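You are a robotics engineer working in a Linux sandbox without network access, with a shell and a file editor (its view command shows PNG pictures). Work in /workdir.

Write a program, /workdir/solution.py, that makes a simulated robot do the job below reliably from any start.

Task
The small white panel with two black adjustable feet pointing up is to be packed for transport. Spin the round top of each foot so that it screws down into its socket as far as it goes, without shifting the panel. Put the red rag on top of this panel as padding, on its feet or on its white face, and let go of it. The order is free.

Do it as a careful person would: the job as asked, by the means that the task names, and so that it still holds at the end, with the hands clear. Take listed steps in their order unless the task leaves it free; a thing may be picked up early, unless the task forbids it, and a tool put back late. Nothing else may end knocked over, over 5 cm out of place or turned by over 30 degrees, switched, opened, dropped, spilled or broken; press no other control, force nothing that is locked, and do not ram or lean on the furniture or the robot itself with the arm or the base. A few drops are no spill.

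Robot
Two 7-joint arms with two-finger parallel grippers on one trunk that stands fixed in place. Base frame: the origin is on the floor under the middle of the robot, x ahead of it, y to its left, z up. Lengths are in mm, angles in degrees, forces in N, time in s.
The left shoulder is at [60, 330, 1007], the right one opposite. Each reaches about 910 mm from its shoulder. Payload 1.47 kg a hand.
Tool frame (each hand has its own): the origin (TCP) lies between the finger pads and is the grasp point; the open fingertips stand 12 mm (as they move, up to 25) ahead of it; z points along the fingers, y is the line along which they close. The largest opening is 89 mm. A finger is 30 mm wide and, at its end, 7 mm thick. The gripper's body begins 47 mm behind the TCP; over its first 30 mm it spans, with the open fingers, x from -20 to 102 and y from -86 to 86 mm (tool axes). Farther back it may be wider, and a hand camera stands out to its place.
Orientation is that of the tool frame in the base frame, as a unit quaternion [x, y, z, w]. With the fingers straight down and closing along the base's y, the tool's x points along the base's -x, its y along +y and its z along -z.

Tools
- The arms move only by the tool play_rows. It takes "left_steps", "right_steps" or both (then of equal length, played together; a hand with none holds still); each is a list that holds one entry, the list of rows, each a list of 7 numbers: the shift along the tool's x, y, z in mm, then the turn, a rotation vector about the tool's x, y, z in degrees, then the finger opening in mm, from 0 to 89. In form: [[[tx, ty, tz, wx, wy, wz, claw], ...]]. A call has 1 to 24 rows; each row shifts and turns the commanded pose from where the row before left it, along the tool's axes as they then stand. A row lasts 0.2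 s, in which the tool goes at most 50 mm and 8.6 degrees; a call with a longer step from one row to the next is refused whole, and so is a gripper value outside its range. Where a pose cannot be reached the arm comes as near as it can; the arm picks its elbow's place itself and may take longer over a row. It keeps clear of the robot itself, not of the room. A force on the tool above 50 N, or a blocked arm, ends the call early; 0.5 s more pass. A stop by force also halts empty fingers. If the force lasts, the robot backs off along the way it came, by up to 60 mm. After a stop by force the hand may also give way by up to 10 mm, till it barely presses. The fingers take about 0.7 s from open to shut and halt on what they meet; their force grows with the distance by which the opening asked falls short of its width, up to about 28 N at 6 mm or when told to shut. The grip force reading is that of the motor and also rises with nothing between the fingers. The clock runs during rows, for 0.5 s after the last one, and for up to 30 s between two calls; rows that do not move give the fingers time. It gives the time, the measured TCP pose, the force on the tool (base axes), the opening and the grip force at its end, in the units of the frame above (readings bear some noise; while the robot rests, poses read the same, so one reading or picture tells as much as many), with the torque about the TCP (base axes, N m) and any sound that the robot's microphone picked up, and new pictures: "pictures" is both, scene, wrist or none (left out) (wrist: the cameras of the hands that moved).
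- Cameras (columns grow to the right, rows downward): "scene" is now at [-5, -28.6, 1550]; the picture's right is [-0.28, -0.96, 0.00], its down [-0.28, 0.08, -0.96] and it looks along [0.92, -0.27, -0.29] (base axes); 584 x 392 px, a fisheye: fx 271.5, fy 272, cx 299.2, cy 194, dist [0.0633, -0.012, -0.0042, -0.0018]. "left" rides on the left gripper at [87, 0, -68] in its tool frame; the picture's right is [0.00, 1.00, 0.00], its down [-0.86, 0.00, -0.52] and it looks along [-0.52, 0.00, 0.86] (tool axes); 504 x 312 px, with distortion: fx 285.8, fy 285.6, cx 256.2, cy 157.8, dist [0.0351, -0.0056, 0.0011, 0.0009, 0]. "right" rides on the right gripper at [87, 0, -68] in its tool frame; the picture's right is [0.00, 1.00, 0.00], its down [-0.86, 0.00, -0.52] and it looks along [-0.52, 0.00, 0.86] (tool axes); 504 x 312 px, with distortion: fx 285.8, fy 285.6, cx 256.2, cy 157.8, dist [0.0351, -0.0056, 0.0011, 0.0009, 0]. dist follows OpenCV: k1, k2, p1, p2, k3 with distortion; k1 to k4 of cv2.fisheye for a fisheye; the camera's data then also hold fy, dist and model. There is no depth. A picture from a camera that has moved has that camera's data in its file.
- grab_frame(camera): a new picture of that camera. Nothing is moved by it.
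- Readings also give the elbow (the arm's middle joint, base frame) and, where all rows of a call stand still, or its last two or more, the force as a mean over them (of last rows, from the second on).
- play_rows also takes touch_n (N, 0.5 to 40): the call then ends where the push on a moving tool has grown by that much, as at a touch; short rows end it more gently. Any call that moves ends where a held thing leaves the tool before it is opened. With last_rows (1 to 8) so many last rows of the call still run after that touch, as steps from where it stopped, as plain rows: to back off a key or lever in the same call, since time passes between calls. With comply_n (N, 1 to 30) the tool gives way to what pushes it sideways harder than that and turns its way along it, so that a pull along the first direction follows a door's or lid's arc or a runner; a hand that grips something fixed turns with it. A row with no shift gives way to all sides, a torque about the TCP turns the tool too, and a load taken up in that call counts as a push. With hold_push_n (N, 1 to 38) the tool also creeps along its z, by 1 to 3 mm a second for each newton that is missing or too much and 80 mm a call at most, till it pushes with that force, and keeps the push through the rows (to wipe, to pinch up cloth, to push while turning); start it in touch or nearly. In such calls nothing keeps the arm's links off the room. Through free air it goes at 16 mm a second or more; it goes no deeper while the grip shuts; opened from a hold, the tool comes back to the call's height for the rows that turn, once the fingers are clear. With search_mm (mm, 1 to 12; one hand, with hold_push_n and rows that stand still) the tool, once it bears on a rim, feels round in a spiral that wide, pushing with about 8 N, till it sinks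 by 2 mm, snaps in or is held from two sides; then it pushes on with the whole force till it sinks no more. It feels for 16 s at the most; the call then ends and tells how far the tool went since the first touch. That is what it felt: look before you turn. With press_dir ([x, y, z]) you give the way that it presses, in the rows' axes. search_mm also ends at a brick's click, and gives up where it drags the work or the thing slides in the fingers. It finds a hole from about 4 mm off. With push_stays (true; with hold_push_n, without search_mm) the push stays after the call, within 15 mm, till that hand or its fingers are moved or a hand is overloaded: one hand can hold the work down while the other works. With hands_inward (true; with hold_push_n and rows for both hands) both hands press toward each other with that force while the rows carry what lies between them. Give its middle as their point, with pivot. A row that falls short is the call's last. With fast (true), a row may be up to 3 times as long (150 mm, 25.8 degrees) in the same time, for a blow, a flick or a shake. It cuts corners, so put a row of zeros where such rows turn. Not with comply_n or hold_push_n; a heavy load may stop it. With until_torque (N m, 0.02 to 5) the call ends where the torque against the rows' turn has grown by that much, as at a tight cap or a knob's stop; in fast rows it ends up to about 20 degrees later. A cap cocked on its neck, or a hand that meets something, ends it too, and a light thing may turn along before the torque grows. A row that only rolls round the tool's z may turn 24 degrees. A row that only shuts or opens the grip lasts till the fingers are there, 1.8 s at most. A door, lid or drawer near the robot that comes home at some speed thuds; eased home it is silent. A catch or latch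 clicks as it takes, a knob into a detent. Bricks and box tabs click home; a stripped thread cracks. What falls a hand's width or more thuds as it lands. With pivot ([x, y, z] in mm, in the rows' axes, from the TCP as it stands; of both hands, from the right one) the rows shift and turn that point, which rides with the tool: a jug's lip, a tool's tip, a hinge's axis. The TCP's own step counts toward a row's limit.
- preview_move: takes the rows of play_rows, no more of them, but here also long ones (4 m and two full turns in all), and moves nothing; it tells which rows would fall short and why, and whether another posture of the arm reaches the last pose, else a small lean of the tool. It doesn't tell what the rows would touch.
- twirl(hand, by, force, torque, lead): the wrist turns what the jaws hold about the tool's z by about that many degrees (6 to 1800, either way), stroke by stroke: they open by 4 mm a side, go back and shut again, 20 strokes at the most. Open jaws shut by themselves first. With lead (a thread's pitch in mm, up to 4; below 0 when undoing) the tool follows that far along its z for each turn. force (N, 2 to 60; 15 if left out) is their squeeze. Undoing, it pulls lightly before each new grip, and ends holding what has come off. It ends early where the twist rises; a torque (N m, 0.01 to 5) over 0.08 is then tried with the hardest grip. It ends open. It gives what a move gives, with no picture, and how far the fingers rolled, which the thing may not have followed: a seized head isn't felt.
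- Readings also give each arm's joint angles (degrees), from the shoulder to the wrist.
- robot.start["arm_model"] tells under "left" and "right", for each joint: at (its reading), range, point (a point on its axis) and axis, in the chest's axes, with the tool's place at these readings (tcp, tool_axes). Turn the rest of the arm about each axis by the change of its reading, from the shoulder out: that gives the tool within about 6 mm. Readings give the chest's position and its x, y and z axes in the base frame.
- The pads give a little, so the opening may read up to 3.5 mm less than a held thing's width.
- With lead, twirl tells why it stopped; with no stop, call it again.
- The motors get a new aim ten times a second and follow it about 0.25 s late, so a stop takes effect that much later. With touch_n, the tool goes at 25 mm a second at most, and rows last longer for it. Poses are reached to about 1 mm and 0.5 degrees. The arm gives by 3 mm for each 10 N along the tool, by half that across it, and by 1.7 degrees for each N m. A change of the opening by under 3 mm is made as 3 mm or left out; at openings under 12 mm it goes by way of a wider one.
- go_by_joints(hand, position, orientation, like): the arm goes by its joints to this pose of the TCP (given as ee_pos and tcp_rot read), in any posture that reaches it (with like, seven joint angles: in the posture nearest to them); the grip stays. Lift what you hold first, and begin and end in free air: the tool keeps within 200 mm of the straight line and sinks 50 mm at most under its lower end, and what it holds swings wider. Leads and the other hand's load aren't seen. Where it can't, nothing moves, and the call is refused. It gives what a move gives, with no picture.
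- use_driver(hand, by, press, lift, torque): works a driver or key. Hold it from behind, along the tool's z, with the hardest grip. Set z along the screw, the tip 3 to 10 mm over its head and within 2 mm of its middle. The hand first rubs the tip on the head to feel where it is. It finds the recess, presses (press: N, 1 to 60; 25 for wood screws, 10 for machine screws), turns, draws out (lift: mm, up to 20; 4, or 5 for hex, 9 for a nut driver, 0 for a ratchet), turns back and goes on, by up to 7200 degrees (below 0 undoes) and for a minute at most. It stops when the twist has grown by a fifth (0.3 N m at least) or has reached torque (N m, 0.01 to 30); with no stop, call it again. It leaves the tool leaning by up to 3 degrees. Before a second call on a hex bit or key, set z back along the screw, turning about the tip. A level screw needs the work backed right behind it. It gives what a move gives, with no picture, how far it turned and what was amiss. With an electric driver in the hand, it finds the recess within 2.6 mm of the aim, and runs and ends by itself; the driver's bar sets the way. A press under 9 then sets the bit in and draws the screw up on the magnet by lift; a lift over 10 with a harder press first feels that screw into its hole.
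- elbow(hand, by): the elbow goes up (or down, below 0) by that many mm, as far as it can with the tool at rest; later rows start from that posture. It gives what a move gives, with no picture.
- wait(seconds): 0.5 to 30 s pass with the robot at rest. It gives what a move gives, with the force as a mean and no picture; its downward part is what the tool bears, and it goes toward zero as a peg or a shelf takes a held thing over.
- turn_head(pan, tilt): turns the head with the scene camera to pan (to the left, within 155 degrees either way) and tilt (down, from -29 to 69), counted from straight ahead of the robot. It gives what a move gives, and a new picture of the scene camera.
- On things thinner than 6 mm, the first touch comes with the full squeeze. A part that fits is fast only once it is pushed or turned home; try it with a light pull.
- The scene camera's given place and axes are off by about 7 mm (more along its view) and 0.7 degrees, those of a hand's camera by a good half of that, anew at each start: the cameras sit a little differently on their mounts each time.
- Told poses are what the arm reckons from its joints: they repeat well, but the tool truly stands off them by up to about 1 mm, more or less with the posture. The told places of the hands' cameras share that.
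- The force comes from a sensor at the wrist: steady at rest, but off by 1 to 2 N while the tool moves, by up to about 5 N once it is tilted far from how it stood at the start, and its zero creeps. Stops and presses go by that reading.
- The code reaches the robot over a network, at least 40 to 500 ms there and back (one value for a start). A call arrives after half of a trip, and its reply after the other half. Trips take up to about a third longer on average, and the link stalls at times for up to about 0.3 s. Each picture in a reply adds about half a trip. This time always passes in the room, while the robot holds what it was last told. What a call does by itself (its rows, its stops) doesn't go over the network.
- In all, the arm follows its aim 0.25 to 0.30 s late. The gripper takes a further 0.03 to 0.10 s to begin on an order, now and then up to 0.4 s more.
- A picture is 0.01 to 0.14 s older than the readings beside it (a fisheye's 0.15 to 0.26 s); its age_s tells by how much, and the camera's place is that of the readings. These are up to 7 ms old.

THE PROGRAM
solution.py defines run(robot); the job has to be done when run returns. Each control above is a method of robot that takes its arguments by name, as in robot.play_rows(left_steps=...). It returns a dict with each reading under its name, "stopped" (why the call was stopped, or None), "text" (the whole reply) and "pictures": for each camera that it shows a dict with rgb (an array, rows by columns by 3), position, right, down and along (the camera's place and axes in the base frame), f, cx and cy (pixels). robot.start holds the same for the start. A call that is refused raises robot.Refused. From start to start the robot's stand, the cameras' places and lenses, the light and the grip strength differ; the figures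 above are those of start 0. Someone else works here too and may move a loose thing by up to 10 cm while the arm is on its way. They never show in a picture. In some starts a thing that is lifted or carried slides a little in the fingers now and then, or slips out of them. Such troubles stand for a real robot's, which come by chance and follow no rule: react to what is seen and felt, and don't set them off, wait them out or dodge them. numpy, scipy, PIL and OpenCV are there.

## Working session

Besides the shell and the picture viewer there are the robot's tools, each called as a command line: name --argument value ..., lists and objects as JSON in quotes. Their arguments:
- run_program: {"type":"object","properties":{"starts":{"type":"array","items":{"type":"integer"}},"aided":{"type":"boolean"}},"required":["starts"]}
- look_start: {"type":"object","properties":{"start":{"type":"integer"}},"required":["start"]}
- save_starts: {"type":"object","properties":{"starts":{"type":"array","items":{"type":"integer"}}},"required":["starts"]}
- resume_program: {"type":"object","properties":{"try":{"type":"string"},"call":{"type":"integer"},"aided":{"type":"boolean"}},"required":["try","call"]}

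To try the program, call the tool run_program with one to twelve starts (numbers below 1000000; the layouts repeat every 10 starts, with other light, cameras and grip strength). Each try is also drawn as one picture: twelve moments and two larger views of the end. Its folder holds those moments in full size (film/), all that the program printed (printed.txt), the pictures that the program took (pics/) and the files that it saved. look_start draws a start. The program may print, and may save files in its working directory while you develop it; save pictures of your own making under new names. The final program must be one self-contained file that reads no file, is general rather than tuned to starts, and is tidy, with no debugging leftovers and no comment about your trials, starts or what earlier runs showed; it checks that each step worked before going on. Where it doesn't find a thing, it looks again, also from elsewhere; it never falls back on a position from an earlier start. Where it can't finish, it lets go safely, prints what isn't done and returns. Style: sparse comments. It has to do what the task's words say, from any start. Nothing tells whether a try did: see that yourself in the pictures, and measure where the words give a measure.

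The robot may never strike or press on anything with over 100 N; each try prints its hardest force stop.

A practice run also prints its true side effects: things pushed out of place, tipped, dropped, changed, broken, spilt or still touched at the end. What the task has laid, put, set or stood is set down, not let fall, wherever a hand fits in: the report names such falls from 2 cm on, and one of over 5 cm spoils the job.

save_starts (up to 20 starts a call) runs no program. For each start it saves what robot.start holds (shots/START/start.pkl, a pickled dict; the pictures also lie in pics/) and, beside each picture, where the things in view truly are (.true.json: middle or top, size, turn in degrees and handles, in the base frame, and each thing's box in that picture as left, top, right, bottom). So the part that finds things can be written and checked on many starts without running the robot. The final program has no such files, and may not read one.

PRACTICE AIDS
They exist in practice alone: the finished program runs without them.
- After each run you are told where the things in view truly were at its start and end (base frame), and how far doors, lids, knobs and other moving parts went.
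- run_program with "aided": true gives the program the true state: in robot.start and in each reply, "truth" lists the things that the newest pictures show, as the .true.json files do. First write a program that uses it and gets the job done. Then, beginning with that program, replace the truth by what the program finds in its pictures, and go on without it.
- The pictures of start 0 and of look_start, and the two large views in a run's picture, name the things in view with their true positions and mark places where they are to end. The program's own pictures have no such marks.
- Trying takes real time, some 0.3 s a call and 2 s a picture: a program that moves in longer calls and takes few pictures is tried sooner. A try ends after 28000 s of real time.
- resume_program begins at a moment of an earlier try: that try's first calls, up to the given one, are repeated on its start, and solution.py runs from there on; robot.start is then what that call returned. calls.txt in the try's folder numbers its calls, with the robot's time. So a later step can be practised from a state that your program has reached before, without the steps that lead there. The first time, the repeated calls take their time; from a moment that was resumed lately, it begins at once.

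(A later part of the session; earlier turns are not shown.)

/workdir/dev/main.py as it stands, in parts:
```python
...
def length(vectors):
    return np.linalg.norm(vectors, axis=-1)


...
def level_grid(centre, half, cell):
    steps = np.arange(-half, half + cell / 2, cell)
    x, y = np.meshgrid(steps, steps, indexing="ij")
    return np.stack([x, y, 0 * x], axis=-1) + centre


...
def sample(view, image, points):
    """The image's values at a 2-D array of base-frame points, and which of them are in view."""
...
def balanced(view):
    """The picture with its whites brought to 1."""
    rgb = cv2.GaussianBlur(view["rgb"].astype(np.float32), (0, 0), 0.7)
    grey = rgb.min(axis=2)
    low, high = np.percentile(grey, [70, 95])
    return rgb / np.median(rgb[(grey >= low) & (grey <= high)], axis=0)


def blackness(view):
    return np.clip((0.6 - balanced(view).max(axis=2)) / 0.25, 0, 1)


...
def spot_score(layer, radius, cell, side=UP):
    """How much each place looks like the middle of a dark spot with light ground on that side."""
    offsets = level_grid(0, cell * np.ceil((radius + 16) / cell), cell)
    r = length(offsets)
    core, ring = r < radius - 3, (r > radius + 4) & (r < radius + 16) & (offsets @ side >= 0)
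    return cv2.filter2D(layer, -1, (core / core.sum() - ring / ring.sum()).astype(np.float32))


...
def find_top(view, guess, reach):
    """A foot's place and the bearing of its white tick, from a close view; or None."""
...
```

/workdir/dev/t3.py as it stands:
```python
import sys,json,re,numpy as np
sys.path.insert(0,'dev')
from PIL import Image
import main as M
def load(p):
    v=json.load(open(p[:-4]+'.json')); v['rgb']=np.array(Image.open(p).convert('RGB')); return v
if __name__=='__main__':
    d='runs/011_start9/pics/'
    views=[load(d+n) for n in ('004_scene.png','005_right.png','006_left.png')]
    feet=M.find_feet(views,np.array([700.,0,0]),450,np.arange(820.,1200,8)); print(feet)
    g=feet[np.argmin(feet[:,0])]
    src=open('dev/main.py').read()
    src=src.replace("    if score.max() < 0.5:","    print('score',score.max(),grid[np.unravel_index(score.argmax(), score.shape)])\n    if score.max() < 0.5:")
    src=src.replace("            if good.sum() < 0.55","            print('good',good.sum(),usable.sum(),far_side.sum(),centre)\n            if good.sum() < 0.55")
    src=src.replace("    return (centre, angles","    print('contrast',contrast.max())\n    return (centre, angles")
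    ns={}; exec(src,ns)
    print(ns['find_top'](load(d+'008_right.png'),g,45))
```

run_program --starts '[40,41,42,43,44,45,46,47,48,49]'

```text
start 40: the program ran to its end; ended at 475 s after 177 calls; force stops 0; side effects: none; picture: runs/017_start40/film.png
truly, at the start (base frame, mm): left adjustable foot middle [645.0, -140.0, 1040.0], turned to 180.0 degrees (shut 0.0, open 720.0); right adjustable foot middle [815.0, -140.0, 1043.0], turned to 270.0 degrees (shut 0.0, open 720.0); red rag middle [754.0, 101.0, 943.0], its own corners [[759.0, 126.0, 926.0], [791.0, 62.0, 928.0], [832.0, 41.0, 926.0], [661.0, 124.0, 927.0]], 30% lying open; upturned base panel middle [730.0, -140.0, 963.0], turned 0.0 degrees; left leg thread middle [645.0, -140.0, 1003.0], slid to 5.0 (shut 0.0, open 20.0)
truly, at the end (base frame, mm): left adjustable foot middle [645.0, -140.0, 1036.0], turned to -0.0 degrees (shut 0.0, open 720.0); right adjustable foot middle [815.0, -140.0, 1036.0], turned to -0.0 degrees (shut 0.0, open 720.0); red rag middle [738.0, -140.0, 964.0], its own corners [[772.0, -154.0, 944.0], [722.0, -169.0, 944.0], [766.0, -220.0, 944.0], [723.0, -56.0, 945.0]], 21% lying open; upturned base panel middle [730.0, -140.0, 963.0], turned 0.0 degrees; left leg thread middle [645.0, -140.0, 998.0], slid to -0.0 (shut 0.0, open 20.0); black bubble wrap middle [672.0, 206.0, 867.0], its own corners [[375.0, 507.0, 725.0], [450.0, -248.0, 882.0], [1005.0, -180.0, 888.0], [874.0, 513.0, 700.0]], 84% lying open; right leg thread middle [815.0, -140.0, 998.0], slid to -0.0 (shut 0.0, open 20.0)
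truly, parts that move: left adjustable foot turns from 0 (shut) to 720 (open) degrees: 180 at the start, 0 to 180 on the way, -0 at the end; right adjustable foot turns from 0 (shut) to 720 (open) degrees: 270 at the start, 0 to 270 on the way, -0 at the end; left leg thread slides from 0 (shut) to 20 (open) mm: 5 at the start, 0 to 5 on the way, -0 at the end; right leg thread slides from 0 (shut) to 20 (open) mm: 7.5 at the start, 0 to 7.5 on the way, -0 at the end; end sliding window slides from 0 (shut) to 780 (open) mm: 0 at the start, 0 to 0 on the way, 0 at the end
A foot is down at its stop after 180 degrees.
A foot is down at its stop after 264 degrees.
The rag lies on the panel.

start 41: the program ran to its end; ended at 569 s after 189 calls; force stops 0; side effects: none; picture: runs/017_start41/film.png
truly, at the start (base frame, mm): left adjustable foot middle [695.0, -90.0, 1040.0], turned to 180.0 degrees (shut 0.0, open 720.0); right adjustable foot middle [865.0, -90.0, 1043.0], turned to 270.0 degrees (shut 0.0, open 720.0); red rag middle [804.0, 151.0, 943.0], its own corners [[809.0, 176.0, 926.0], [841.0, 113.0, 928.0], [882.0, 92.0, 926.0], [711.0, 174.0, 927.0]], 30% lying open; upturned base panel middle [780.0, -90.0, 963.0], turned 0.0 degrees; left leg thread middle [695.0, -90.0, 1003.0], slid to 5.0 (shut 0.0, open 20.0)
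truly, at the end (base frame, mm): left adjustable foot middle [694.0, -90.0, 1036.0], turned to -0.0 degrees (shut 0.0, open 720.0); right adjustable foot middle [864.0, -91.0, 1036.0], turned to 0.0 degrees (shut 0.0, open 720.0); red rag middle [796.0, -69.0, 965.0], its own corners [[855.0, -66.0, 954.0], [809.0, -113.0, 947.0], [833.0, -149.0, 960.0], [726.0, -4.0, 945.0]], 25% lying open; upturned base panel middle [779.0, -90.0, 963.0], turned 0.0 degrees; left leg thread middle [694.0, -90.0, 998.0], slid to -0.0 (shut 0.0, open 20.0)
truly, parts that move: left adjustable foot turns from 0 (shut) to 720 (open) degrees: 180 at the start, 0 to 180 on the way, -0 at the end; right adjustable foot turns from 0 (shut) to 720 (open) degrees: 270 at the start, 0 to 270 on the way, 0 at the end; left leg thread slides from 0 (shut) to 20 (open) mm: 5 at the start, -0 to 5 on the way, -0 at the end; right leg thread slides from 0 (shut) to 20 (open) mm: 7.5 at the start, 0 to 7.5 on the way, 0 at the end; end sliding window slides from 0 (shut) to 780 (open) mm: 0 at the start, 0 to 0 on the way, 0 at the end
A foot is down at its stop after 184 degrees.
A foot is down at its stop after 270 degrees.
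The rag lies on the panel.

start 42: the program ran to its end; ended at 475 s after 188 calls; force stops 0; side effects: none; picture: runs/017_start42/film.png
truly, at the start (base frame, mm): left adjustable foot middle [645.0, -90.0, 1040.0], turned to 180.0 degrees (shut 0.0, open 720.0); right adjustable foot middle [815.0, -90.0, 1043.0], turned to 270.0 degrees (shut 0.0, open 720.0); red rag middle [754.0, 151.0, 943.0], its own corners [[759.0, 176.0, 926.0], [791.0, 112.0, 928.0], [832.0, 91.0, 926.0], [661.0, 174.0, 927.0]], 30% lying open; upturned base panel middle [730.0, -90.0, 963.0], turned 0.0 degrees; left leg thread middle [645.0, -90.0, 1003.0], slid to 5.0 (shut 0.0, open 20.0)
truly, at the end (base frame, mm): left adjustable foot middle [646.0, -90.0, 1036.0], turned to -0.0 degrees (shut 0.0, open 720.0); right adjustable foot middle [816.0, -90.0, 1036.0], turned to -0.0 degrees (shut 0.0, open 720.0); red rag middle [750.0, -72.0, 966.0], its own corners [[772.0, -50.0, 945.0], [730.0, -92.0, 944.0], [769.0, -165.0, 945.0], [701.0, 17.0, 940.0]], 25% lying open; upturned base panel middle [731.0, -90.0, 963.0], turned 0.0 degrees; left leg thread middle [646.0, -90.0, 998.0], slid to -0.0 (shut 0.0, open 20.0); black bubble wrap middle [672.0, 256.0, 867.0], its own corners [[375.0, 557.0, 725.0], [450.0, -198.0, 882.0], [1005.0, -130.0, 888.0], [874.0, 563.0, 700.0]], 84% lying open
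truly, parts that move: left adjustable foot turns from 0 (shut) to 720 (open) degrees: 180 at the start, 0 to 180 on the way, -0 at the end; right adjustable foot turns from 0 (shut) to 720 (open) degrees: 270 at the start, -0 to 270 on the way, -0 at the end; left leg thread slides from 0 (shut) to 20 (open) mm: 5 at the start, 0 to 5 on the way, -0 at the end; right leg thread slides from 0 (shut) to 20 (open) mm: 7.5 at the start, -0 to 7.5 on the way, -0 at the end; end sliding window slides from 0 (shut) to 780 (open) mm: 0 at the start, 0 to 0 on the way, 0 at the end
A foot is down at its stop after 178 degrees.
Attempt 1: the right hand fell short.
A foot is down at its stop after 210 degrees.
The rag lies on the panel.

start 43: the program ran to its end; ended at 437 s after 178 calls; force stops 0; side effects: none; picture: runs/017_start43/film.png
truly, at the start (base frame, mm): left adjustable foot middle [645.0, -140.0, 1040.0], turned to 180.0 degrees (shut 0.0, open 720.0); right adjustable foot middle [815.0, -140.0, 1043.0], turned to 270.0 degrees (shut 0.0, open 720.0); red rag middle [754.0, 101.0, 943.0], its own corners [[759.0, 126.0, 926.0], [791.0, 62.0, 928.0], [832.0, 41.0, 926.0], [661.0, 124.0, 927.0]], 30% lying open; upturned base panel middle [730.0, -140.0, 963.0], turned 0.0 degrees; left leg thread middle [645.0, -140.0, 1003.0], slid to 5.0 (shut 0.0, open 20.0)
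truly, at the end (base frame, mm): left adjustable foot middle [645.0, -139.0, 1036.0], turned to -0.0 degrees (shut 0.0, open 720.0); right adjustable foot middle [815.0, -139.0, 1036.0], turned to -0.0 degrees (shut 0.0, open 720.0); red rag middle [737.0, -137.0, 964.0], its own corners [[766.0, -146.0, 944.0], [722.0, -178.0, 944.0], [752.0, -224.0, 944.0], [722.0, -47.0, 945.0]], 22% lying open; upturned base panel middle [730.0, -139.0, 963.0], turned 0.0 degrees; left leg thread middle [645.0, -139.0, 998.0], slid to -0.0 (shut 0.0, open 20.0); black bubble wrap middle [672.0, 206.0, 867.0], its own corners [[375.0, 507.0, 725.0], [450.0, -248.0, 882.0], [1005.0, -180.0, 888.0], [874.0, 513.0, 700.0]], 84% lying open; right leg thread middle [815.0, -139.0, 998.0], slid to -0.0 (shut 0.0, open 20.0)
truly, parts that move: left adjustable foot turns from 0 (shut) to 720 (open) degrees: 180 at the start, 0 to 180.1 on the way, -0 at the end; right adjustable foot turns from 0 (shut) to 720 (open) degrees: 270 at the start, 0 to 270 on the way, -0 at the end; left leg thread slides from 0 (shut) to 20 (open) mm: 5 at the start, 0 to 5 on the way, -0 at the end; right leg thread slides from 0 (shut) to 20 (open) mm: 7.5 at the start, 0 to 7.5 on the way, -0 at the end; end sliding window slides from 0 (shut) to 780 (open) mm: 0 at the start, 0 to 0 on the way, 0 at the end
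A foot is down at its stop after 184 degrees.
A foot is down at its stop after 264 degrees.
The rag lies on the panel.

start 44: the program ran to its end; ended at 503 s after 198 calls; force stops 0; side effects: none; picture: runs/017_start44/film.png
truly, at the start (base frame, mm): left adjustable foot middle [695.0, -90.0, 1040.0], turned to 180.0 degrees (shut 0.0, open 720.0); right adjustable foot middle [865.0, -90.0, 1043.0], turned to 270.0 degrees (shut 0.0, open 720.0); red rag middle [804.0, 151.0, 943.0], its own corners [[809.0, 176.0, 926.0], [841.0, 113.0, 928.0], [882.0, 92.0, 926.0], [711.0, 174.0, 927.0]], 30% lying open; upturned base panel middle [780.0, -90.0, 963.0], turned 0.0 degrees; left leg thread middle [695.0, -90.0, 1003.0], slid to 5.0 (shut 0.0, open 20.0)
truly, at the end (base frame, mm): left adjustable foot middle [696.0, -90.0, 1036.0], turned to -0.0 degrees (shut 0.0, open 720.0); right adjustable foot middle [866.0, -91.0, 1036.0], turned to 0.0 degrees (shut 0.0, open 720.0); red rag middle [806.0, -62.0, 966.0], its own corners [[830.0, -33.0, 945.0], [824.0, -130.0, 952.0], [847.0, -94.0, 1004.0], [734.0, -1.0, 945.0]], 23% lying open; upturned base panel middle [781.0, -91.0, 963.0], turned 0.0 degrees; left leg thread middle [696.0, -90.0, 998.0], slid to -0.0 (shut 0.0, open 20.0)
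truly, parts that move: left adjustable foot turns from 0 (shut) to 720 (open) degrees: 180 at the start, -0 to 180 on the way, -0 at the end; right adjustable foot turns from 0 (shut) to 720 (open) degrees: 270 at the start, 0 to 270 on the way, 0 at the end; left leg thread slides from 0 (shut) to 20 (open) mm: 5 at the start, 0 to 5 on the way, -0 at the end; right leg thread slides from 0 (shut) to 20 (open) mm: 7.5 at the start, 0 to 7.5 on the way, 0 at the end; end sliding window slides from 0 (shut) to 780 (open) mm: 0 at the start, 0 to 0 on the way, 0 at the end
A foot is down at its stop after 180 degrees.
A foot is down at its stop after 264 degrees.
The rag lies on the panel.

start 45: the program ran to its end; ended at 419 s after 169 calls; force stops 0; side effects: none; picture: runs/017_start45/film.png
truly, at the start (base frame, mm): left adjustable foot middle [645.0, -90.0, 1040.0], turned to 180.0 degrees (shut 0.0, open 720.0); right adjustable foot middle [815.0, -90.0, 1043.0], turned to 270.0 degrees (shut 0.0, open 720.0); red rag middle [754.0, 151.0, 943.0], its own corners [[759.0, 176.0, 926.0], [791.0, 112.0, 928.0], [832.0, 91.0, 926.0], [661.0, 174.0, 927.0]], 30% lying open; upturned base panel middle [730.0, -90.0, 963.0], turned 0.0 degrees; left leg thread middle [645.0, -90.0, 1003.0], slid to 5.0 (shut 0.0, open 20.0)
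truly, at the end (base frame, mm): left adjustable foot middle [646.0, -90.0, 1036.0], turned to -0.0 degrees (shut 0.0, open 720.0); right adjustable foot middle [816.0, -90.0, 1036.0], turned to -0.0 degrees (shut 0.0, open 720.0); red rag middle [742.0, -80.0, 965.0], its own corners [[790.0, -45.0, 944.0], [735.0, -114.0, 945.0], [782.0, -159.0, 944.0], [696.0, 7.0, 945.0]], 24% lying open; upturned base panel middle [731.0, -90.0, 963.0], turned 0.0 degrees; left leg thread middle [646.0, -90.0, 998.0], slid to -0.0 (shut 0.0, open 20.0); black bubble wrap middle [672.0, 256.0, 867.0], its own corners [[375.0, 557.0, 725.0], [450.0, -198.0, 882.0], [1005.0, -130.0, 888.0], [874.0, 563.0, 700.0]], 84% lying open
truly, parts that move: left adjustable foot turns from 0 (shut) to 720 (open) degrees: 180 at the start, 0 to 180 on the way, -0 at the end; right adjustable foot turns from 0 (shut) to 720 (open) degrees: 270 at the start, 0 to 270 on the way, -0 at the end; left leg thread slides from 0 (shut) to 20 (open) mm: 5 at the start, 0 to 5 on the way, -0 at the end; right leg thread slides from 0 (shut) to 20 (open) mm: 7.5 at the start, -0 to 7.5 on the way, -0 at the end; end sliding window slides from 0 (shut) to 780 (open) mm: 0 at the start, 0 to 0 on the way, 0 at the end
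A foot is down at its stop after 180 degrees.
A foot is down at its stop after 274 degrees.
The rag lies on the panel.

start 46: the program ran to its end; ended at 419 s after 169 calls; force stops 0; side effects: none; picture: runs/017_start46/film.png
truly, at the start (base frame, mm): left adjustable foot middle [645.0, -140.0, 1040.0], turned to 180.0 degrees (shut 0.0, open 720.0); right adjustable foot middle [815.0, -140.0, 1043.0], turned to 270.0 degrees (shut 0.0, open 720.0); red rag middle [754.0, 101.0, 943.0], its own corners [[759.0, 126.0, 926.0], [791.0, 63.0, 928.0], [832.0, 42.0, 926.0], [661.0, 124.0, 927.0]], 30% lying open; upturned base panel middle [730.0, -140.0, 963.0], turned 0.0 degrees; left leg thread middle [645.0, -140.0, 1003.0], slid to 5.0 (shut 0.0, open 20.0)
truly, at the end (base frame, mm): left adjustable foot middle [645.0, -140.0, 1036.0], turned to -0.0 degrees (shut 0.0, open 720.0); right adjustable foot middle [815.0, -140.0, 1036.0], turned to -0.0 degrees (shut 0.0, open 720.0); red rag middle [739.0, -139.0, 964.0], its own corners [[765.0, -140.0, 944.0], [722.0, -172.0, 944.0], [760.0, -222.0, 944.0], [718.0, -46.0, 945.0]], 23% lying open; upturned base panel middle [730.0, -140.0, 963.0], turned 0.0 degrees; left leg thread middle [645.0, -140.0, 998.0], slid to -0.0 (shut 0.0, open 20.0); black bubble wrap middle [672.0, 206.0, 867.0], its own corners [[375.0, 507.0, 725.0], [450.0, -248.0, 882.0], [1005.0, -180.0, 888.0], [874.0, 513.0, 700.0]], 84% lying open; right leg thread middle [815.0, -140.0, 998.0], slid to -0.0 (shut 0.0, open 20.0)
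truly, parts that move: left adjustable foot turns from 0 (shut) to 720 (open) degrees: 180 at the start, -0 to 180 on the way, -0 at the end; right adjustable foot turns from 0 (shut) to 720 (open) degrees: 270 at the start, 0 to 270 on the way, -0 at the end; left leg thread slides from 0 (shut) to 20 (open) mm: 5 at the start, -0 to 5 on the way, -0 at the end; right leg thread slides from 0 (shut) to 20 (open) mm: 7.5 at the start, -0 to 7.5 on the way, -0 at the end; end sliding window slides from 0 (shut) to 780 (open) mm: 0 at the start, 0 to 0 on the way, 0 at the end
A foot is down at its stop after 186 degrees.
A foot is down at its stop after 270 degrees.
The rag lies on the panel.

start 47: the program ran to its end; ended at 474 s after 187 calls; force stops 0; side effects: none; picture: runs/017_start47/film.png
truly, at the start (base frame, mm): left adjustable foot middle [695.0, -90.0, 1040.0], turned to 180.0 degrees (shut 0.0, open 720.0); right adjustable foot middle [865.0, -90.0, 1043.0], turned to 270.0 degrees (shut 0.0, open 720.0); red rag middle [804.0, 151.0, 943.0], its own corners [[809.0, 176.0, 926.0], [841.0, 112.0, 928.0], [882.0, 91.0, 926.0], [711.0, 174.0, 927.0]], 30% lying open; upturned base panel middle [780.0, -90.0, 963.0], turned 0.0 degrees; left leg thread middle [695.0, -90.0, 1003.0], slid to 5.0 (shut 0.0, open 20.0)
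truly, at the end (base frame, mm): left adjustable foot middle [695.0, -89.0, 1036.0], turned to -0.0 degrees (shut 0.0, open 720.0); right adjustable foot middle [865.0, -90.0, 1036.0], turned to 0.1 degrees (shut 0.0, open 720.0); red rag middle [794.0, -77.0, 965.0], its own corners [[830.0, -53.0, 945.0], [788.0, -115.0, 945.0], [782.0, -176.0, 953.0], [774.0, -2.0, 945.0]], 23% lying open; upturned base panel middle [780.0, -89.0, 963.0], turned 0.0 degrees; left leg thread middle [695.0, -89.0, 998.0], slid to -0.0 (shut 0.0, open 20.0)
truly, parts that move: left adjustable foot turns from 0 (shut) to 720 (open) degrees: 180 at the start, 0 to 180.1 on the way, -0 at the end; right adjustable foot turns from 0 (shut) to 720 (open) degrees: 270 at the start, 0.1 to 270 on the way, 0.1 at the end; left leg thread slides from 0 (shut) to 20 (open) mm: 5 at the start, 0 to 5 on the way, -0 at the end; right leg thread slides from 0 (shut) to 20 (open) mm: 7.5 at the start, 0 to 7.5 on the way, 0 at the end; end sliding window slides from 0 (shut) to 780 (open) mm: 0 at the start, 0 to 0 on the way, 0 at the end
A foot is down at its stop after 176 degrees.
A foot is down at its stop after 270 degrees.
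The rag lies on the panel.

start 48: the program ran to its end; ended at 519 s after 192 calls; force stops 0; side effects: none; picture: runs/017_start48/film.png
truly, at the start (base frame, mm): left adjustable foot middle [645.0, -90.0, 1040.0], turned to 180.0 degrees (shut 0.0, open 720.0); right adjustable foot middle [815.0, -90.0, 1043.0], turned to 270.0 degrees (shut 0.0, open 720.0); red rag middle [754.0, 151.0, 943.0], its own corners [[759.0, 176.0, 926.0], [791.0, 112.0, 928.0], [832.0, 91.0, 926.0], [661.0, 174.0, 927.0]], 30% lying open; upturned base panel middle [730.0, -90.0, 963.0], turned 0.0 degrees; left leg thread middle [645.0, -90.0, 1003.0], slid to 5.0 (shut 0.0, open 20.0)
truly, at the end (base frame, mm): left adjustable foot middle [647.0, -90.0, 1036.0], turned to -0.0 degrees (shut 0.0, open 720.0); right adjustable foot middle [817.0, -90.0, 1036.0], turned to -0.0 degrees (shut 0.0, open 720.0); red rag middle [754.0, -71.0, 965.0], its own corners [[790.0, -34.0, 944.0], [750.0, -87.0, 944.0], [767.0, -173.0, 962.0], [728.0, 28.0, 943.0]], 26% lying open; upturned base panel middle [732.0, -90.0, 963.0], turned 0.0 degrees; left leg thread middle [647.0, -90.0, 998.0], slid to -0.0 (shut 0.0, open 20.0); black bubble wrap middle [672.0, 256.0, 867.0], its own corners [[375.0, 557.0, 725.0], [450.0, -198.0, 882.0], [1005.0, -130.0, 888.0], [874.0, 563.0, 700.0]], 84% lying open
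truly, parts that move: left adjustable foot turns from 0 (shut) to 720 (open) degrees: 180 at the start, 0 to 180 on the way, -0 at the end; right adjustable foot turns from 0 (shut) to 720 (open) degrees: 270 at the start, 0 to 270 on the way, -0 at the end; left leg thread slides from 0 (shut) to 20 (open) mm: 5 at the start, -0 to 5 on the way, -0 at the end; right leg thread slides from 0 (shut) to 20 (open) mm: 7.5 at the start, -0 to 7.5 on the way, -0 at the end; end sliding window slides from 0 (shut) to 780 (open) mm: 0 at the start, 0 to 0 on the way, 0 at the end
A foot is down at its stop after 178 degrees.
Attempt 1: a foot is not where it was seen.
Attempt 2: a foot is not where it was seen.
A foot is down at its stop after 204 degrees.
The rag lies on the panel.

start 49: the program ran to its end; ended at 435 s after 164 calls; force stops 0; side effects: none; picture: runs/017_start49/film.png
truly, at the start (base frame, mm): left adjustable foot middle [645.0, -140.0, 1040.0], turned to 180.0 degrees (shut 0.0, open 720.0); right adjustable foot middle [815.0, -140.0, 1043.0], turned to 270.0 degrees (shut 0.0, open 720.0); red rag middle [754.0, 101.0, 943.0], its own corners [[759.0, 126.0, 926.0], [791.0, 63.0, 928.0], [832.0, 42.0, 926.0], [661.0, 124.0, 927.0]], 30% lying open; upturned base panel middle [730.0, -140.0, 963.0], turned 0.0 degrees; left leg thread middle [645.0, -140.0, 1003.0], slid to 5.0 (shut 0.0, open 20.0)
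truly, at the end (base frame, mm): left adjustable foot middle [646.0, -140.0, 1036.0], turned to -0.0 degrees (shut 0.0, open 720.0); right adjustable foot middle [816.0, -140.0, 1036.0], turned to 0.0 degrees (shut 0.0, open 720.0); red rag middle [741.0, -139.0, 965.0], its own corners [[765.0, -137.0, 944.0], [760.0, -160.0, 944.0], [744.0, -226.0, 944.0], [732.0, -45.0, 944.0]], 21% lying open; upturned base panel middle [731.0, -140.0, 963.0], turned 0.0 degrees; left leg thread middle [646.0, -140.0, 998.0], slid to -0.0 (shut 0.0, open 20.0); black bubble wrap middle [672.0, 206.0, 867.0], its own corners [[375.0, 507.0, 725.0], [450.0, -248.0, 882.0], [1005.0, -180.0, 888.0], [874.0, 513.0, 700.0]], 84% lying open; right leg thread middle [816.0, -140.0, 998.0], slid to -0.0 (shut 0.0, open 20.0)
truly, parts that move: left adjustable foot turns from 0 (shut) to 720 (open) degrees: 180 at the start, -0 to 180 on the way, -0 at the end; right adjustable foot turns from 0 (shut) to 720 (open) degrees: 270 at the start, 0 to 270.2 on the way, 0 at the end; left leg thread slides from 0 (shut) to 20 (open) mm: 5 at the start, 0 to 5 on the way, -0 at the end; right leg thread slides from 0 (shut) to 20 (open) mm: 7.5 at the start, 0 to 7.5 on the way, -0 at the end; end sliding window slides from 0 (shut) to 780 (open) mm: 0 at the start, 0 to 0 on the way, 0 at the end
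A foot is down at its stop after 184 degrees.
A foot is down at its stop after 264 degrees.
The rag lies on the panel.
```

```bash
cd /workdir; ls runs/017_start42 runs/017_start48; cat runs/017_start42/calls.txt | cut -c1-220 | sed -n 55,110p
```

```text
runs/017_start42:
calls.txt
film
film.png
pics
printed.txt
solution.py

runs/017_start48:
calls.txt
film
film.png
pics
printed.txt
solution.py
55 160.6 s play_rows
56 162.4 s play_rows
57 166.0 s play_rows
58 166.2 s grab_frame
59 168.9 s play_rows
60 170.4 s play_rows
61 172.6 s play_rows
62 174.1 s play_rows
63 175.7 s play_rows
64 177.1 s play_rows
65 178.4 s play_rows
66 179.7 s play_rows
67 181.1 s play_rows
68 182.8 s play_rows
69 183.0 s grab_frame
70 185.6 s play_rows
71 187.9 s play_rows
72 189.9 s go_by_joints
73 190.1 s grab_frame
74 193.0 s play_rows
75 193.2 s grab_frame
76 195.7 s play_rows
77 195.9 s grab_frame
78 199.6 s play_rows
79 199.8 s grab_frame
80 202.6 s play_rows
81 204.1 s play_rows
82 206.5 s play_rows
83 208.0 s play_rows
84 209.6 s play_rows
85 214.5 s play_rows
86 219.4 s play_rows
87 225.6 s play_rows
88 230.5 s play_rows
89 235.5 s play_rows
90 237.2 s play_rows
91 240.8 s play_rows
92 243.2 s play_rows
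93 245.3 s play_rows
94 248.1 s go_by_joints
95 249.0 s play_rows
96 250.2 s turn_head
97 250.5 s grab_frame
98 250.8 s grab_frame
99 255.7 s go_by_joints
100 255.9 s grab_frame
101 259.5 s play_rows
102 259.8 s grab_frame
103 262.3 s play_rows
104 262.5 s grab_frame
105 266.2 s play_rows
106 266.4 s grab_frame
107 269.1 s play_rows
108 270.6 s play_rows
109 273.0 s play_rows
110 274.5 s play_rows
```

```bash
cd /workdir; cat runs/017_start48/calls.txt | cut -c1-220 | sed -n 55,120p; ls runs/017_start48/pics; cat dev/wrap.py dev/mont.py dev/show.py
```

```text
55 168.6 s play_rows
56 169.1 s grab_frame
57 171.9 s play_rows
58 174.3 s play_rows
59 176.7 s go_by_joints
60 177.2 s grab_frame
61 180.2 s play_rows
62 180.6 s grab_frame
63 183.5 s play_rows
64 183.9 s grab_frame
65 188.2 s play_rows
66 188.7 s grab_frame
67 191.9 s play_rows
68 193.7 s play_rows
69 195.4 s play_rows
70 198.1 s play_rows
71 199.8 s play_rows
72 201.6 s play_rows
73 208.4 s play_rows
74 213.6 s play_rows
75 218.7 s play_rows
76 224.3 s play_rows
77 229.4 s play_rows
78 231.4 s play_rows
79 235.4 s play_rows
80 235.9 s grab_frame
81 238.8 s play_rows
82 241.6 s play_rows
83 244.3 s go_by_joints
84 245.6 s play_rows
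85 247.1 s turn_head
86 247.8 s grab_frame
87 248.4 s grab_frame
88 253.2 s go_by_joints
89 253.7 s grab_frame
90 256.6 s play_rows
91 257.1 s grab_frame
92 260.0 s play_rows
93 260.4 s grab_frame
94 264.4 s play_rows
95 264.9 s grab_frame
96 267.7 s play_rows
97 270.2 s play_rows
98 273.1 s go_by_joints
99 274.3 s play_rows
100 275.8 s turn_head
101 276.5 s grab_frame
102 277.1 s grab_frame
103 281.7 s go_by_joints
104 282.1 s grab_frame
105 285.1 s play_rows
106 285.5 s grab_frame
107 288.3 s play_rows
108 288.8 s grab_frame
109 292.8 s play_rows
110 293.3 s grab_frame
111 296.5 s play_rows
112 298.2 s play_rows
113 300.9 s play_rows
114 302.6 s play_rows
115 304.3 s play_rows
116 310.8 s play_rows
117 316.8 s play_rows
118 322.1 s play_rows
119 328.5 s play_rows
120 333.5 s play_rows
000_left.json
000_left.png
000_right.json
000_right.png
000_scene.json
000_scene.png
004_scene.json
004_scene.png
005_right.json
005_right.png
006_left.json
006_left.png
009_right.json
009_right.png
011_right.json
011_right.png
014_right.json
014_right.png
016_right.json
016_right.png
038_right.json
038_right.png
059_right.json
059_right.png
079_right.json
079_right.png
084_right.json
084_right.png
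086_right.json
086_right.png
089_right.json
089_right.png
091_right.json
091_right.png
108_right.json
108_right.png
114_scene.json
114_scene.png
115_right.json
115_right.png
116_left.json
116_left.png
118_right.json
118_right.png
120_right.json
120_right.png
122_right.json
122_right.png
125_right.json
125_right.png
131_scene.json
131_scene.png
132_right.json
132_right.png
133_left.json
133_left.png
135_right.json
135_right.png
137_right.json
137_right.png
139_right.json
139_right.png
142_right.json
142_right.png
157_right.json
157_right.png
172_right.json
172_right.png
187_right.json
187_right.png
202_right.json
202_right.png
207_scene.json
207_scene.png
208_right.json
208_right.png
209_left.json
209_left.png
211_left.json
211_left.png
213_left.json
213_left.png
215_left.json
215_left.png
219_right.json
219_right.png
227_right.json
227_right.png
231_scene.json
231_scene.png
232_right.json
232_right.png
233_left.json
233_left.png


# ---- development wrapper
_run = run
class _Proxy:
    def __init__(s, robot):
        s._r = robot; s.start = robot.start; s.Refused = robot.Refused
        s._f = open("log.txt", "w"); s._n = 0
    def __getattr__(s, name):
        import traceback
        fn = getattr(s._r, name)
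        def call(**kw):
            stack = ">".join(f.name for f in traceback.extract_stack()[:-1] if f.name not in ("<module>", "run", "persist", "<lambda>", "play", "glide", "main", "<listcomp>", "<genexpr>", "_run_code", "_run_module_as_main", "screw_down", "lay_rag"))[-60:]
            try:
                r = fn(**kw)
            except Exception as e:
                s._f.write(f"   {stack} {name} REFUSED {e}\n"); s._f.flush(); raise
            s._n += 1
            h = kw.get("hand") or kw.get("camera") or ("left" if "left_steps" in kw else "right")
            line = f"{s._n} t{r.get('time')} {stack} {name}"
            if h in ("left", "right") and h + "_ee_pos" in r:
                a = Rotation.from_quat(r[h + "_tcp_rot"]).as_matrix()
                line += f" {h[0]} {r[h+'_ee_pos']} y{bearing(a[:,2]):.1f} p{-np.degrees(np.arcsin(a[2,2])):.1f} F{r[h+'_contact_force']} T{r[h+'_wrist_torque']} w{r[h+'_gripper_width']} J{np.round(r[h+'_joint angles']).astype(int).tolist()}"
            if r.get("stopped"): line += " STOP " + r["stopped"][:70]
            for t in r.get("truth") or []:
                line += f"\n        {t['name']} {t['centre']} {t.get('now','')} {t.get('yaw','')}"
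            s._f.write(line + "\n"); s._f.flush()
            return r
        return call
def run(robot):
    _run(_Proxy(robot))
import sys
from PIL import Image, ImageDraw
out=sys.argv[1];cols=int(sys.argv[2]);sc=float(sys.argv[3]);fs=sys.argv[4:]
ims=[Image.open(f).convert('RGB') for f in fs]
W=int(max(i.size[0] for i in ims)*sc);H=int(max(i.size[1] for i in ims)*sc)
o=Image.new('RGB',(W*cols,H*((len(ims)+cols-1)//cols)))
for i,(m,f) in enumerate(zip(ims,fs)):
    m=m.resize((int(m.size[0]*sc),int(m.size[1]*sc)),Image.LANCZOS)
    ImageDraw.Draw(m).text((3,3),'/'.join(f.split('/')[-3:]).replace('/pics',''),fill=(0,255,0))
    o.paste(m,((i%cols)*W,(i//cols)*H))
o.save(out)
import sys,re
L=open(sys.argv[1]+'/log.txt').read().split('\n')
pat=re.compile(sys.argv[2] if len(sys.argv)>2 else 'twist|take_hold play')
out=[]
for l in L:
    if l.startswith('        '):
        if out and out[-1][0]:
            if 'panel' in l: out[-1][1]+=' P'+l.split('panel')[1].replace('.0','').replace(' ','',3)
            if 'adjustable' in l: out[-1][1]+=' f'+l.split(']')[1].strip()
    elif l:
        ok=bool(pat.search(l)) and 'tNone' not in l
        l=re.sub(r' play_rows [rl]| J\[.*?\]|stroke>|stopped in |\((right|left).*| t\d+\.\d','',l).replace(', ',',')
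        out.append([ok,l])
print('\n'.join(l for ok,l in out if ok))
```

View /workdir/runs/017_start48/film.png

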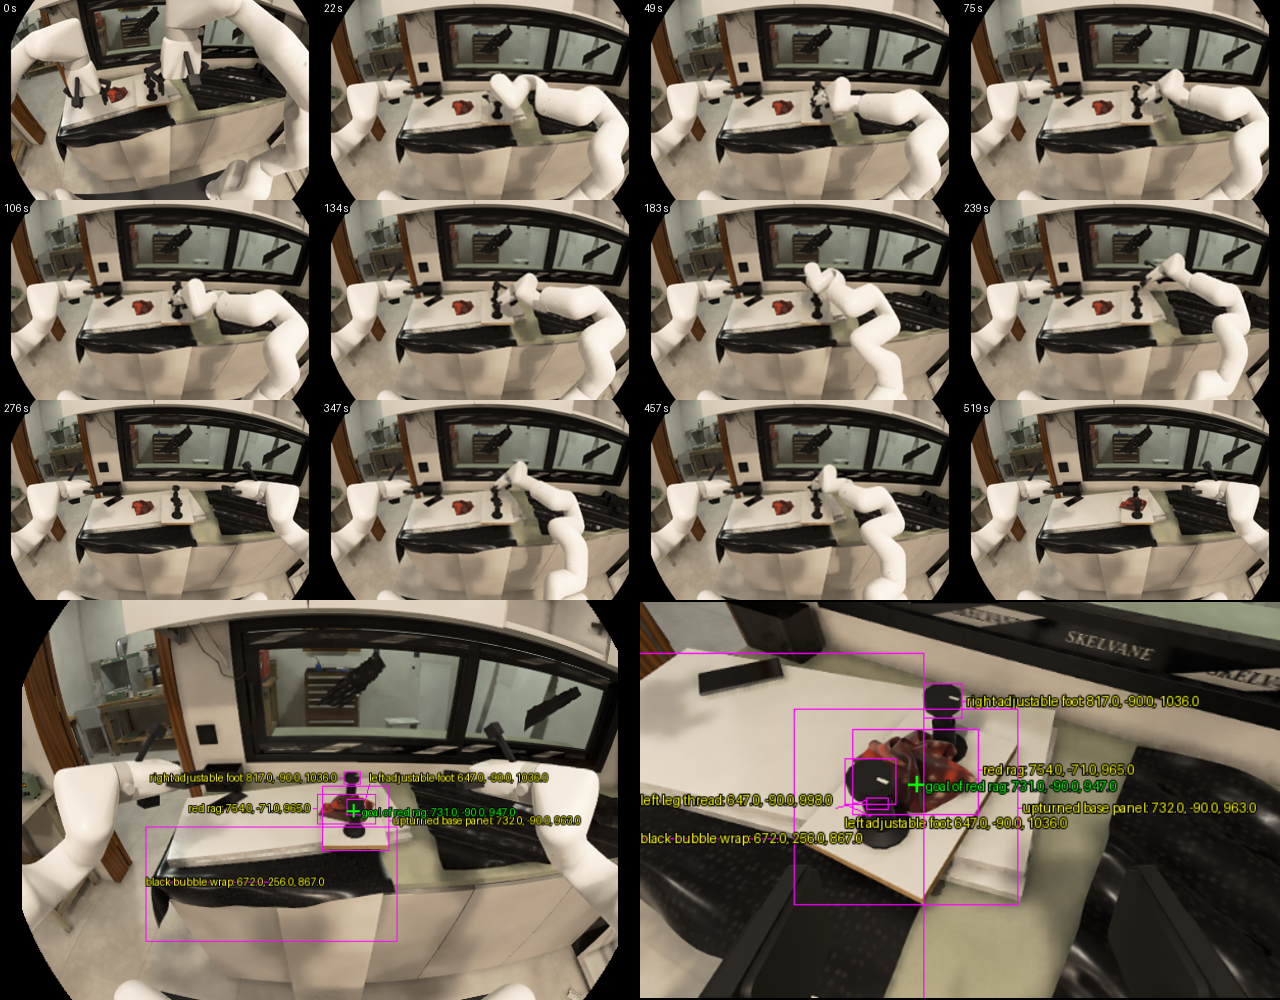

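```bash
cd /workdir; P=runs/017_start48/pics; python dev/mont.py m.png 2 1.25 $P/091_right.png $P/108_right.png $P/125_right.png $P/142_right.png; cat dev/t4.py; cat $P/108_right.json; sed -n 318,328p dev/main.py
```

```text
import sys,glob,re,numpy as np,importlib
sys.path.insert(0,'dev')
from t3 import load
from multiprocessing import Pool
import cv2; cv2.setNumThreads(1)
LAY={0:(730,-140),3:(730,-140),6:(730,-140),9:(730,-140),1:(780,-90),4:(780,-90),7:(780,-90),2:(730,-90),5:(730,-90),8:(730,-90)}
def one(a):
    p,mod=a; M=importlib.import_module(mod)
    s=int(re.search(r'start(\d+)',p).group(1)); v=load(p)
    if v['along'][2]>-0.85 or '/000_' in p: return []
    c=np.array([*LAY[s%10],1049.]); feet=[c+[-85,0,0],c+[85,0,0]]
    P=np.array(v['position']); f=min(feet,key=lambda f:np.linalg.norm(np.cross(f-P,v['along'])))
    d=np.linalg.norm(f-P); far=d>180
    if d>260: return []
    rng=np.random.default_rng(s); out=[]
    for k in range(6):
        g=f+rng.uniform(-1,1,3)*([22,22,20] if far else [9,9,10])
        r=M.find_top(v,g,45 if far else 20)
        out.append((far,p,None if r is None else r[0]-f))
    return out
if __name__=='__main__':
    ps=sorted(glob.glob('runs/00[79]_*/pics/*_right.png')+glob.glob('runs/01[0-9]_*/pics/*_right.png'))
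    for mod in sys.argv[1:]:
        with Pool(4) as pool: R=sum(pool.map(one,[(p,mod) for p in ps]),[])
        for far in (True,False):
            rs=[r for r in R if r[0]==far]; ok=np.array([r[2] for r in rs if r[2] is not None])
            by={}
            for r in rs:
                if r[2] is not None: by.setdefault(r[1],[]).append(r[2])
            spread=np.max([np.ptp(x,axis=0) for x in by.values()],axis=0)
            print(mod,'far' if far else 'near',len(rs),'fail',len(rs)-len(ok),'min',ok.min(0).round(1),'max',ok.max(0).round(1),'spread',spread.round(2),sorted({r[1][5:] for r in rs if r[2] is None})[:4])
{"position": [806.9, -99.0, 1179.2], "right": [0.7428, -0.6695, -0.0036], "down": [-0.6535, -0.7239, -0.2214], "along": [0.1457, 0.1669, -0.9752], "f": 285.8, "cx": 256.2, "cy": 157.8, "fy": 285.6, "dist": [0.0351, -0.0056, 0.0011, 0.0009, 0], "model": "radial", "age_s": 0.046}
    def look(self, offset):
        axes = self.axes(offset)
        self.arm.move(self.pivot() - LOOK_BACK * axes[:, 2], axes, OPEN, step=15, turn=5, rest=2)
        return self.measure(20)

    def approach(self):
        """Comes up to the foot; seen from both ends of the stroke, it shows the camera's own error."""
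        axes = self.axes(0)
        self.arm.swing(self.pivot() - 140 * axes[:, 2], axes)
        self.top, tick = self.measure(45)
```

View /workdir/m.png

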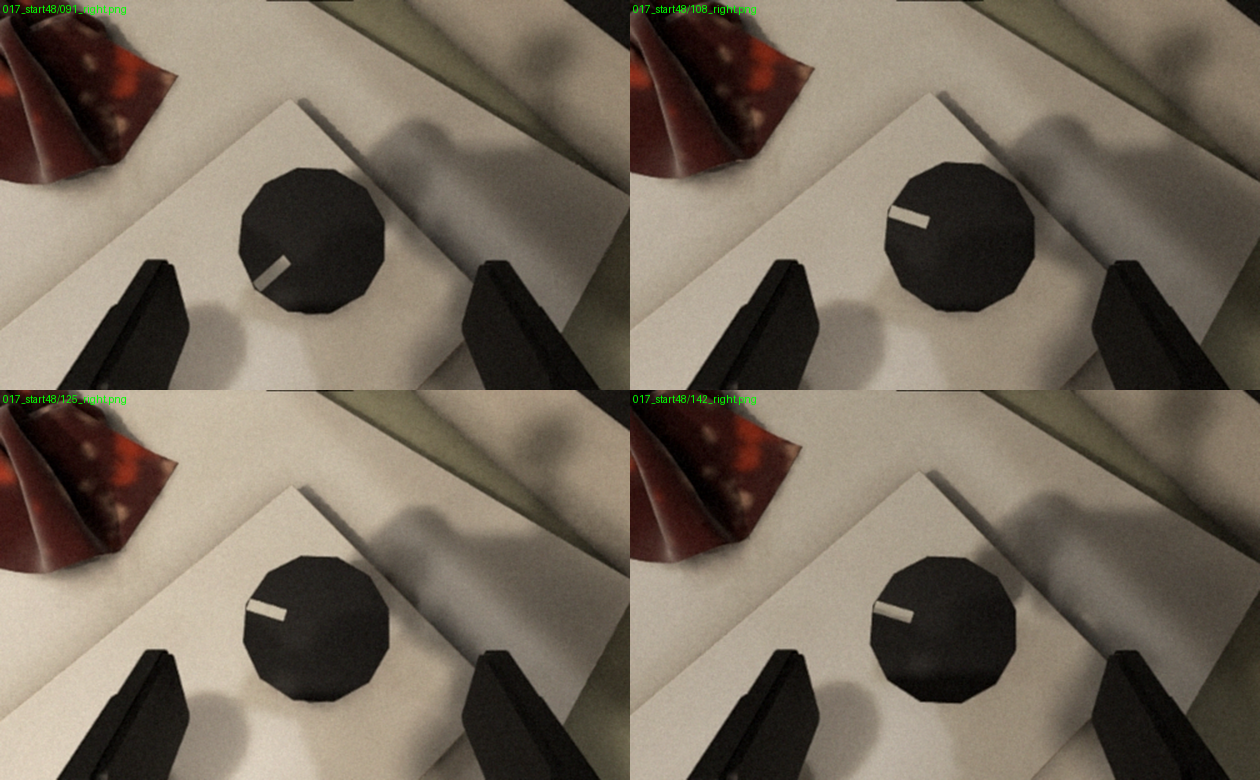

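```bash
cd /workdir; cat > dev/t7.py <<'EOF'
import sys,glob,re,numpy as np,importlib
sys.path.insert(0,'dev')
from t3 import load
from multiprocessing import Pool
import cv2; cv2.setNumThreads(1)
import main as M
LAY={0:(730,-140),3:(730,-140),6:(730,-140),9:(730,-140),1:(780,-90),4:(780,-90),7:(780,-90),2:(730,-90),5:(730,-90),8:(730,-90)}
def one(p):
    s=int(re.search(r'start(\d+)',p).group(1)); v=load(p)
    if v['along'][2]>-0.85 or '/000_' in p: return None
    c=np.array([*LAY[s%10],1049.]); feet=[c+[-85,0,0],c+[85,0,0]]
    P=np.array(v['position']); f=min(feet,key=lambda f:np.linalg.norm(np.cross(f-P,v['along'])))
    d=np.linalg.norm(f-P); far=d>180
    if d>260: return None
    reach=45 if far else 20
    grid=M.level_grid(f,reach+45,1.5); away=-np.array(v['down'])
    b=M.balanced(v).max(axis=2); out=[]
    for hi,w in ((0.6,0.25),(0.5,0.2),(0.45,0.15),(0.42,0.12)):
        layer,seen=M.sample(v,np.clip((hi-b)/w,0,1).astype(np.float32),grid)
        sc=M.spot_score(layer,M.TOP_RADIUS,1.5,away)*seen*(M.length(grid-f)<=reach)
        out+= [sc.max(), M.length(grid[np.unravel_index(sc.argmax(),sc.shape)]-f)]
    lay,_=M.sample(v,b,M.level_grid(f,12,2))
    return p,far,M.find_top(v,f,reach) is not None,np.median(lay),out
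if __name__=='__main__':
    ps=sorted(glob.glob('runs/00[79]_*/pics/*_right.png')+glob.glob('runs/01[0-9]_*/pics/*_right.png'))
    with Pool(4) as pool: R=[r for r in pool.map(one,ps) if r]
    print(len(R))
    R.sort(key=lambda r:r[4][0])
    for r in R[:14]: print(r[0][5:],r[1],r[2],round(float(r[3]),2),np.round(r[4],2))
    A=np.array([r[4] for r in R]); print('min',A.min(0).round(2),'max',A.max(0).round(2))
    print('top shade',np.percentile([r[3] for r in R],[0,5,50,95,99,100]).round(2))
    print('fails',[r[0] for r in R if not r[2]])
EOF
time python dev/t7.py
```

```text
601
011_start10/pics/069_right.png False False 1.1 [-0.   91.92 -0.   91.92 -0.   91.92 -0.   91.92]
011_start10/pics/066_right.png True False 0.28 [ 0.76 45.    0.77 45.    0.77 45.    0.77 45.  ]
017_start48/pics/137_right.png False True 0.1 [0.76 7.83 0.89 4.3  0.93 4.3  0.94 7.83]
017_start48/pics/187_right.png False True 0.18 [0.77 2.69 0.85 2.69 0.88 2.69 0.89 4.72]
017_start48/pics/202_right.png False True 0.17 [0.78 2.69 0.86 2.69 0.88 4.72 0.9  4.72]
017_start48/pics/091_right.png False True 0.18 [ 0.8  11.77  0.88 10.31  0.9  10.31  0.92 10.31]
017_start48/pics/172_right.png False True 0.18 [0.8  1.41 0.87 1.41 0.89 1.41 0.9  2.69]
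017_start48/pics/157_right.png False True 0.17 [0.8  1.41 0.87 1.41 0.89 1.41 0.9  2.55]
017_start48/pics/125_right.png False False 0.19 [ 0.81 14.53  0.88 10.05  0.91  8.56  0.92  8.56]
010_start23/pics/101_right.png False True 0.19 [0.82 4.03 0.88 5.39 0.89 5.39 0.91 5.32]
009_start23/pics/091_right.png False True 0.19 [0.82 6.1  0.88 5.39 0.89 5.32 0.91 5.32]
017_start48/pics/142_right.png False True 0.17 [0.83 1.41 0.88 1.41 0.91 1.41 0.92 1.41]
012_start30/pics/085_right.png False True 0.17 [0.83 2.83 0.89 2.83 0.91 5.85 0.92 5.85]
012_start30/pics/164_right.png False True 0.17 [0.83 2.83 0.9  0.71 0.91 0.71 0.93 1.12]
min [-0.    0.   -0.    0.71 -0.    0.71 -0.    0.71] max [ 0.99 91.92  0.99 91.92  0.99 91.92  0.99 91.92]
top shade [0.08 0.12 0.19 0.24 0.28 1.1 ]
fails ['runs/011_start10/pics/069_right.png', 'runs/011_start10/pics/066_right.png', 'runs/017_start48/pics/125_right.png', 'runs/017_start48/pics/108_right.png']
real	0m25.741s
user	0m46.717s
sys	0m3.038s
```

```bash
cd /workdir; cat > dev/t8.py <<'EOF'
import sys,numpy as np
sys.path.insert(0,'dev')
from t3 import load
import main as M, cv2
from PIL import Image
ims=[]
for n in ('091','108','125','137'):
    v=load(f'runs/017_start48/pics/{n}_right.png'); f=np.array([815,-90,1055.])
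    grid=M.level_grid(f,65,1.5); away=-np.array(v['down'])
    layer,seen=M.sample(v,M.blackness(v),grid)
    sc=M.spot_score(layer,M.TOP_RADIUS,1.5,away)*seen*(M.length(grid-f)<=20)
    ij=np.unravel_index(sc.argmax(),sc.shape); print(n,sc.max(),grid[ij]-f,M.find_top(v,f,20))
    a=np.hstack([M.sample(v,M.balanced(v).mean(axis=2),grid)[0],layer,sc.clip(0,1)**3]).clip(0,1)
    a=cv2.cvtColor(cv2.resize((a*255).astype(np.uint8),None,fx=3,fy=3,interpolation=0),cv2.COLOR_GRAY2RGB)
    cv2.circle(a,(int(ij[1]*3+1),int(ij[0]*3+1)),53,(0,255,0)); ims.append(a)
Image.fromarray(np.vstack(ims)).save('m.png')
EOF
python dev/t8.py
```

```text
091 0.8069189 [10.  1.  0.] (array([ 819.33189555,  -89.09939154, 1055.06047894]), np.float64(179.6356369012547))
108 0.8849264 [13.  -0.5  0. ] None
125 0.8164389 [13.  -0.5  0. ] None
137 0.76941365 [ 5.5 -5.   0. ] (array([ 819.46631135,  -90.93151616, 1053.20405232]), np.float64(121.39138851053595))
```

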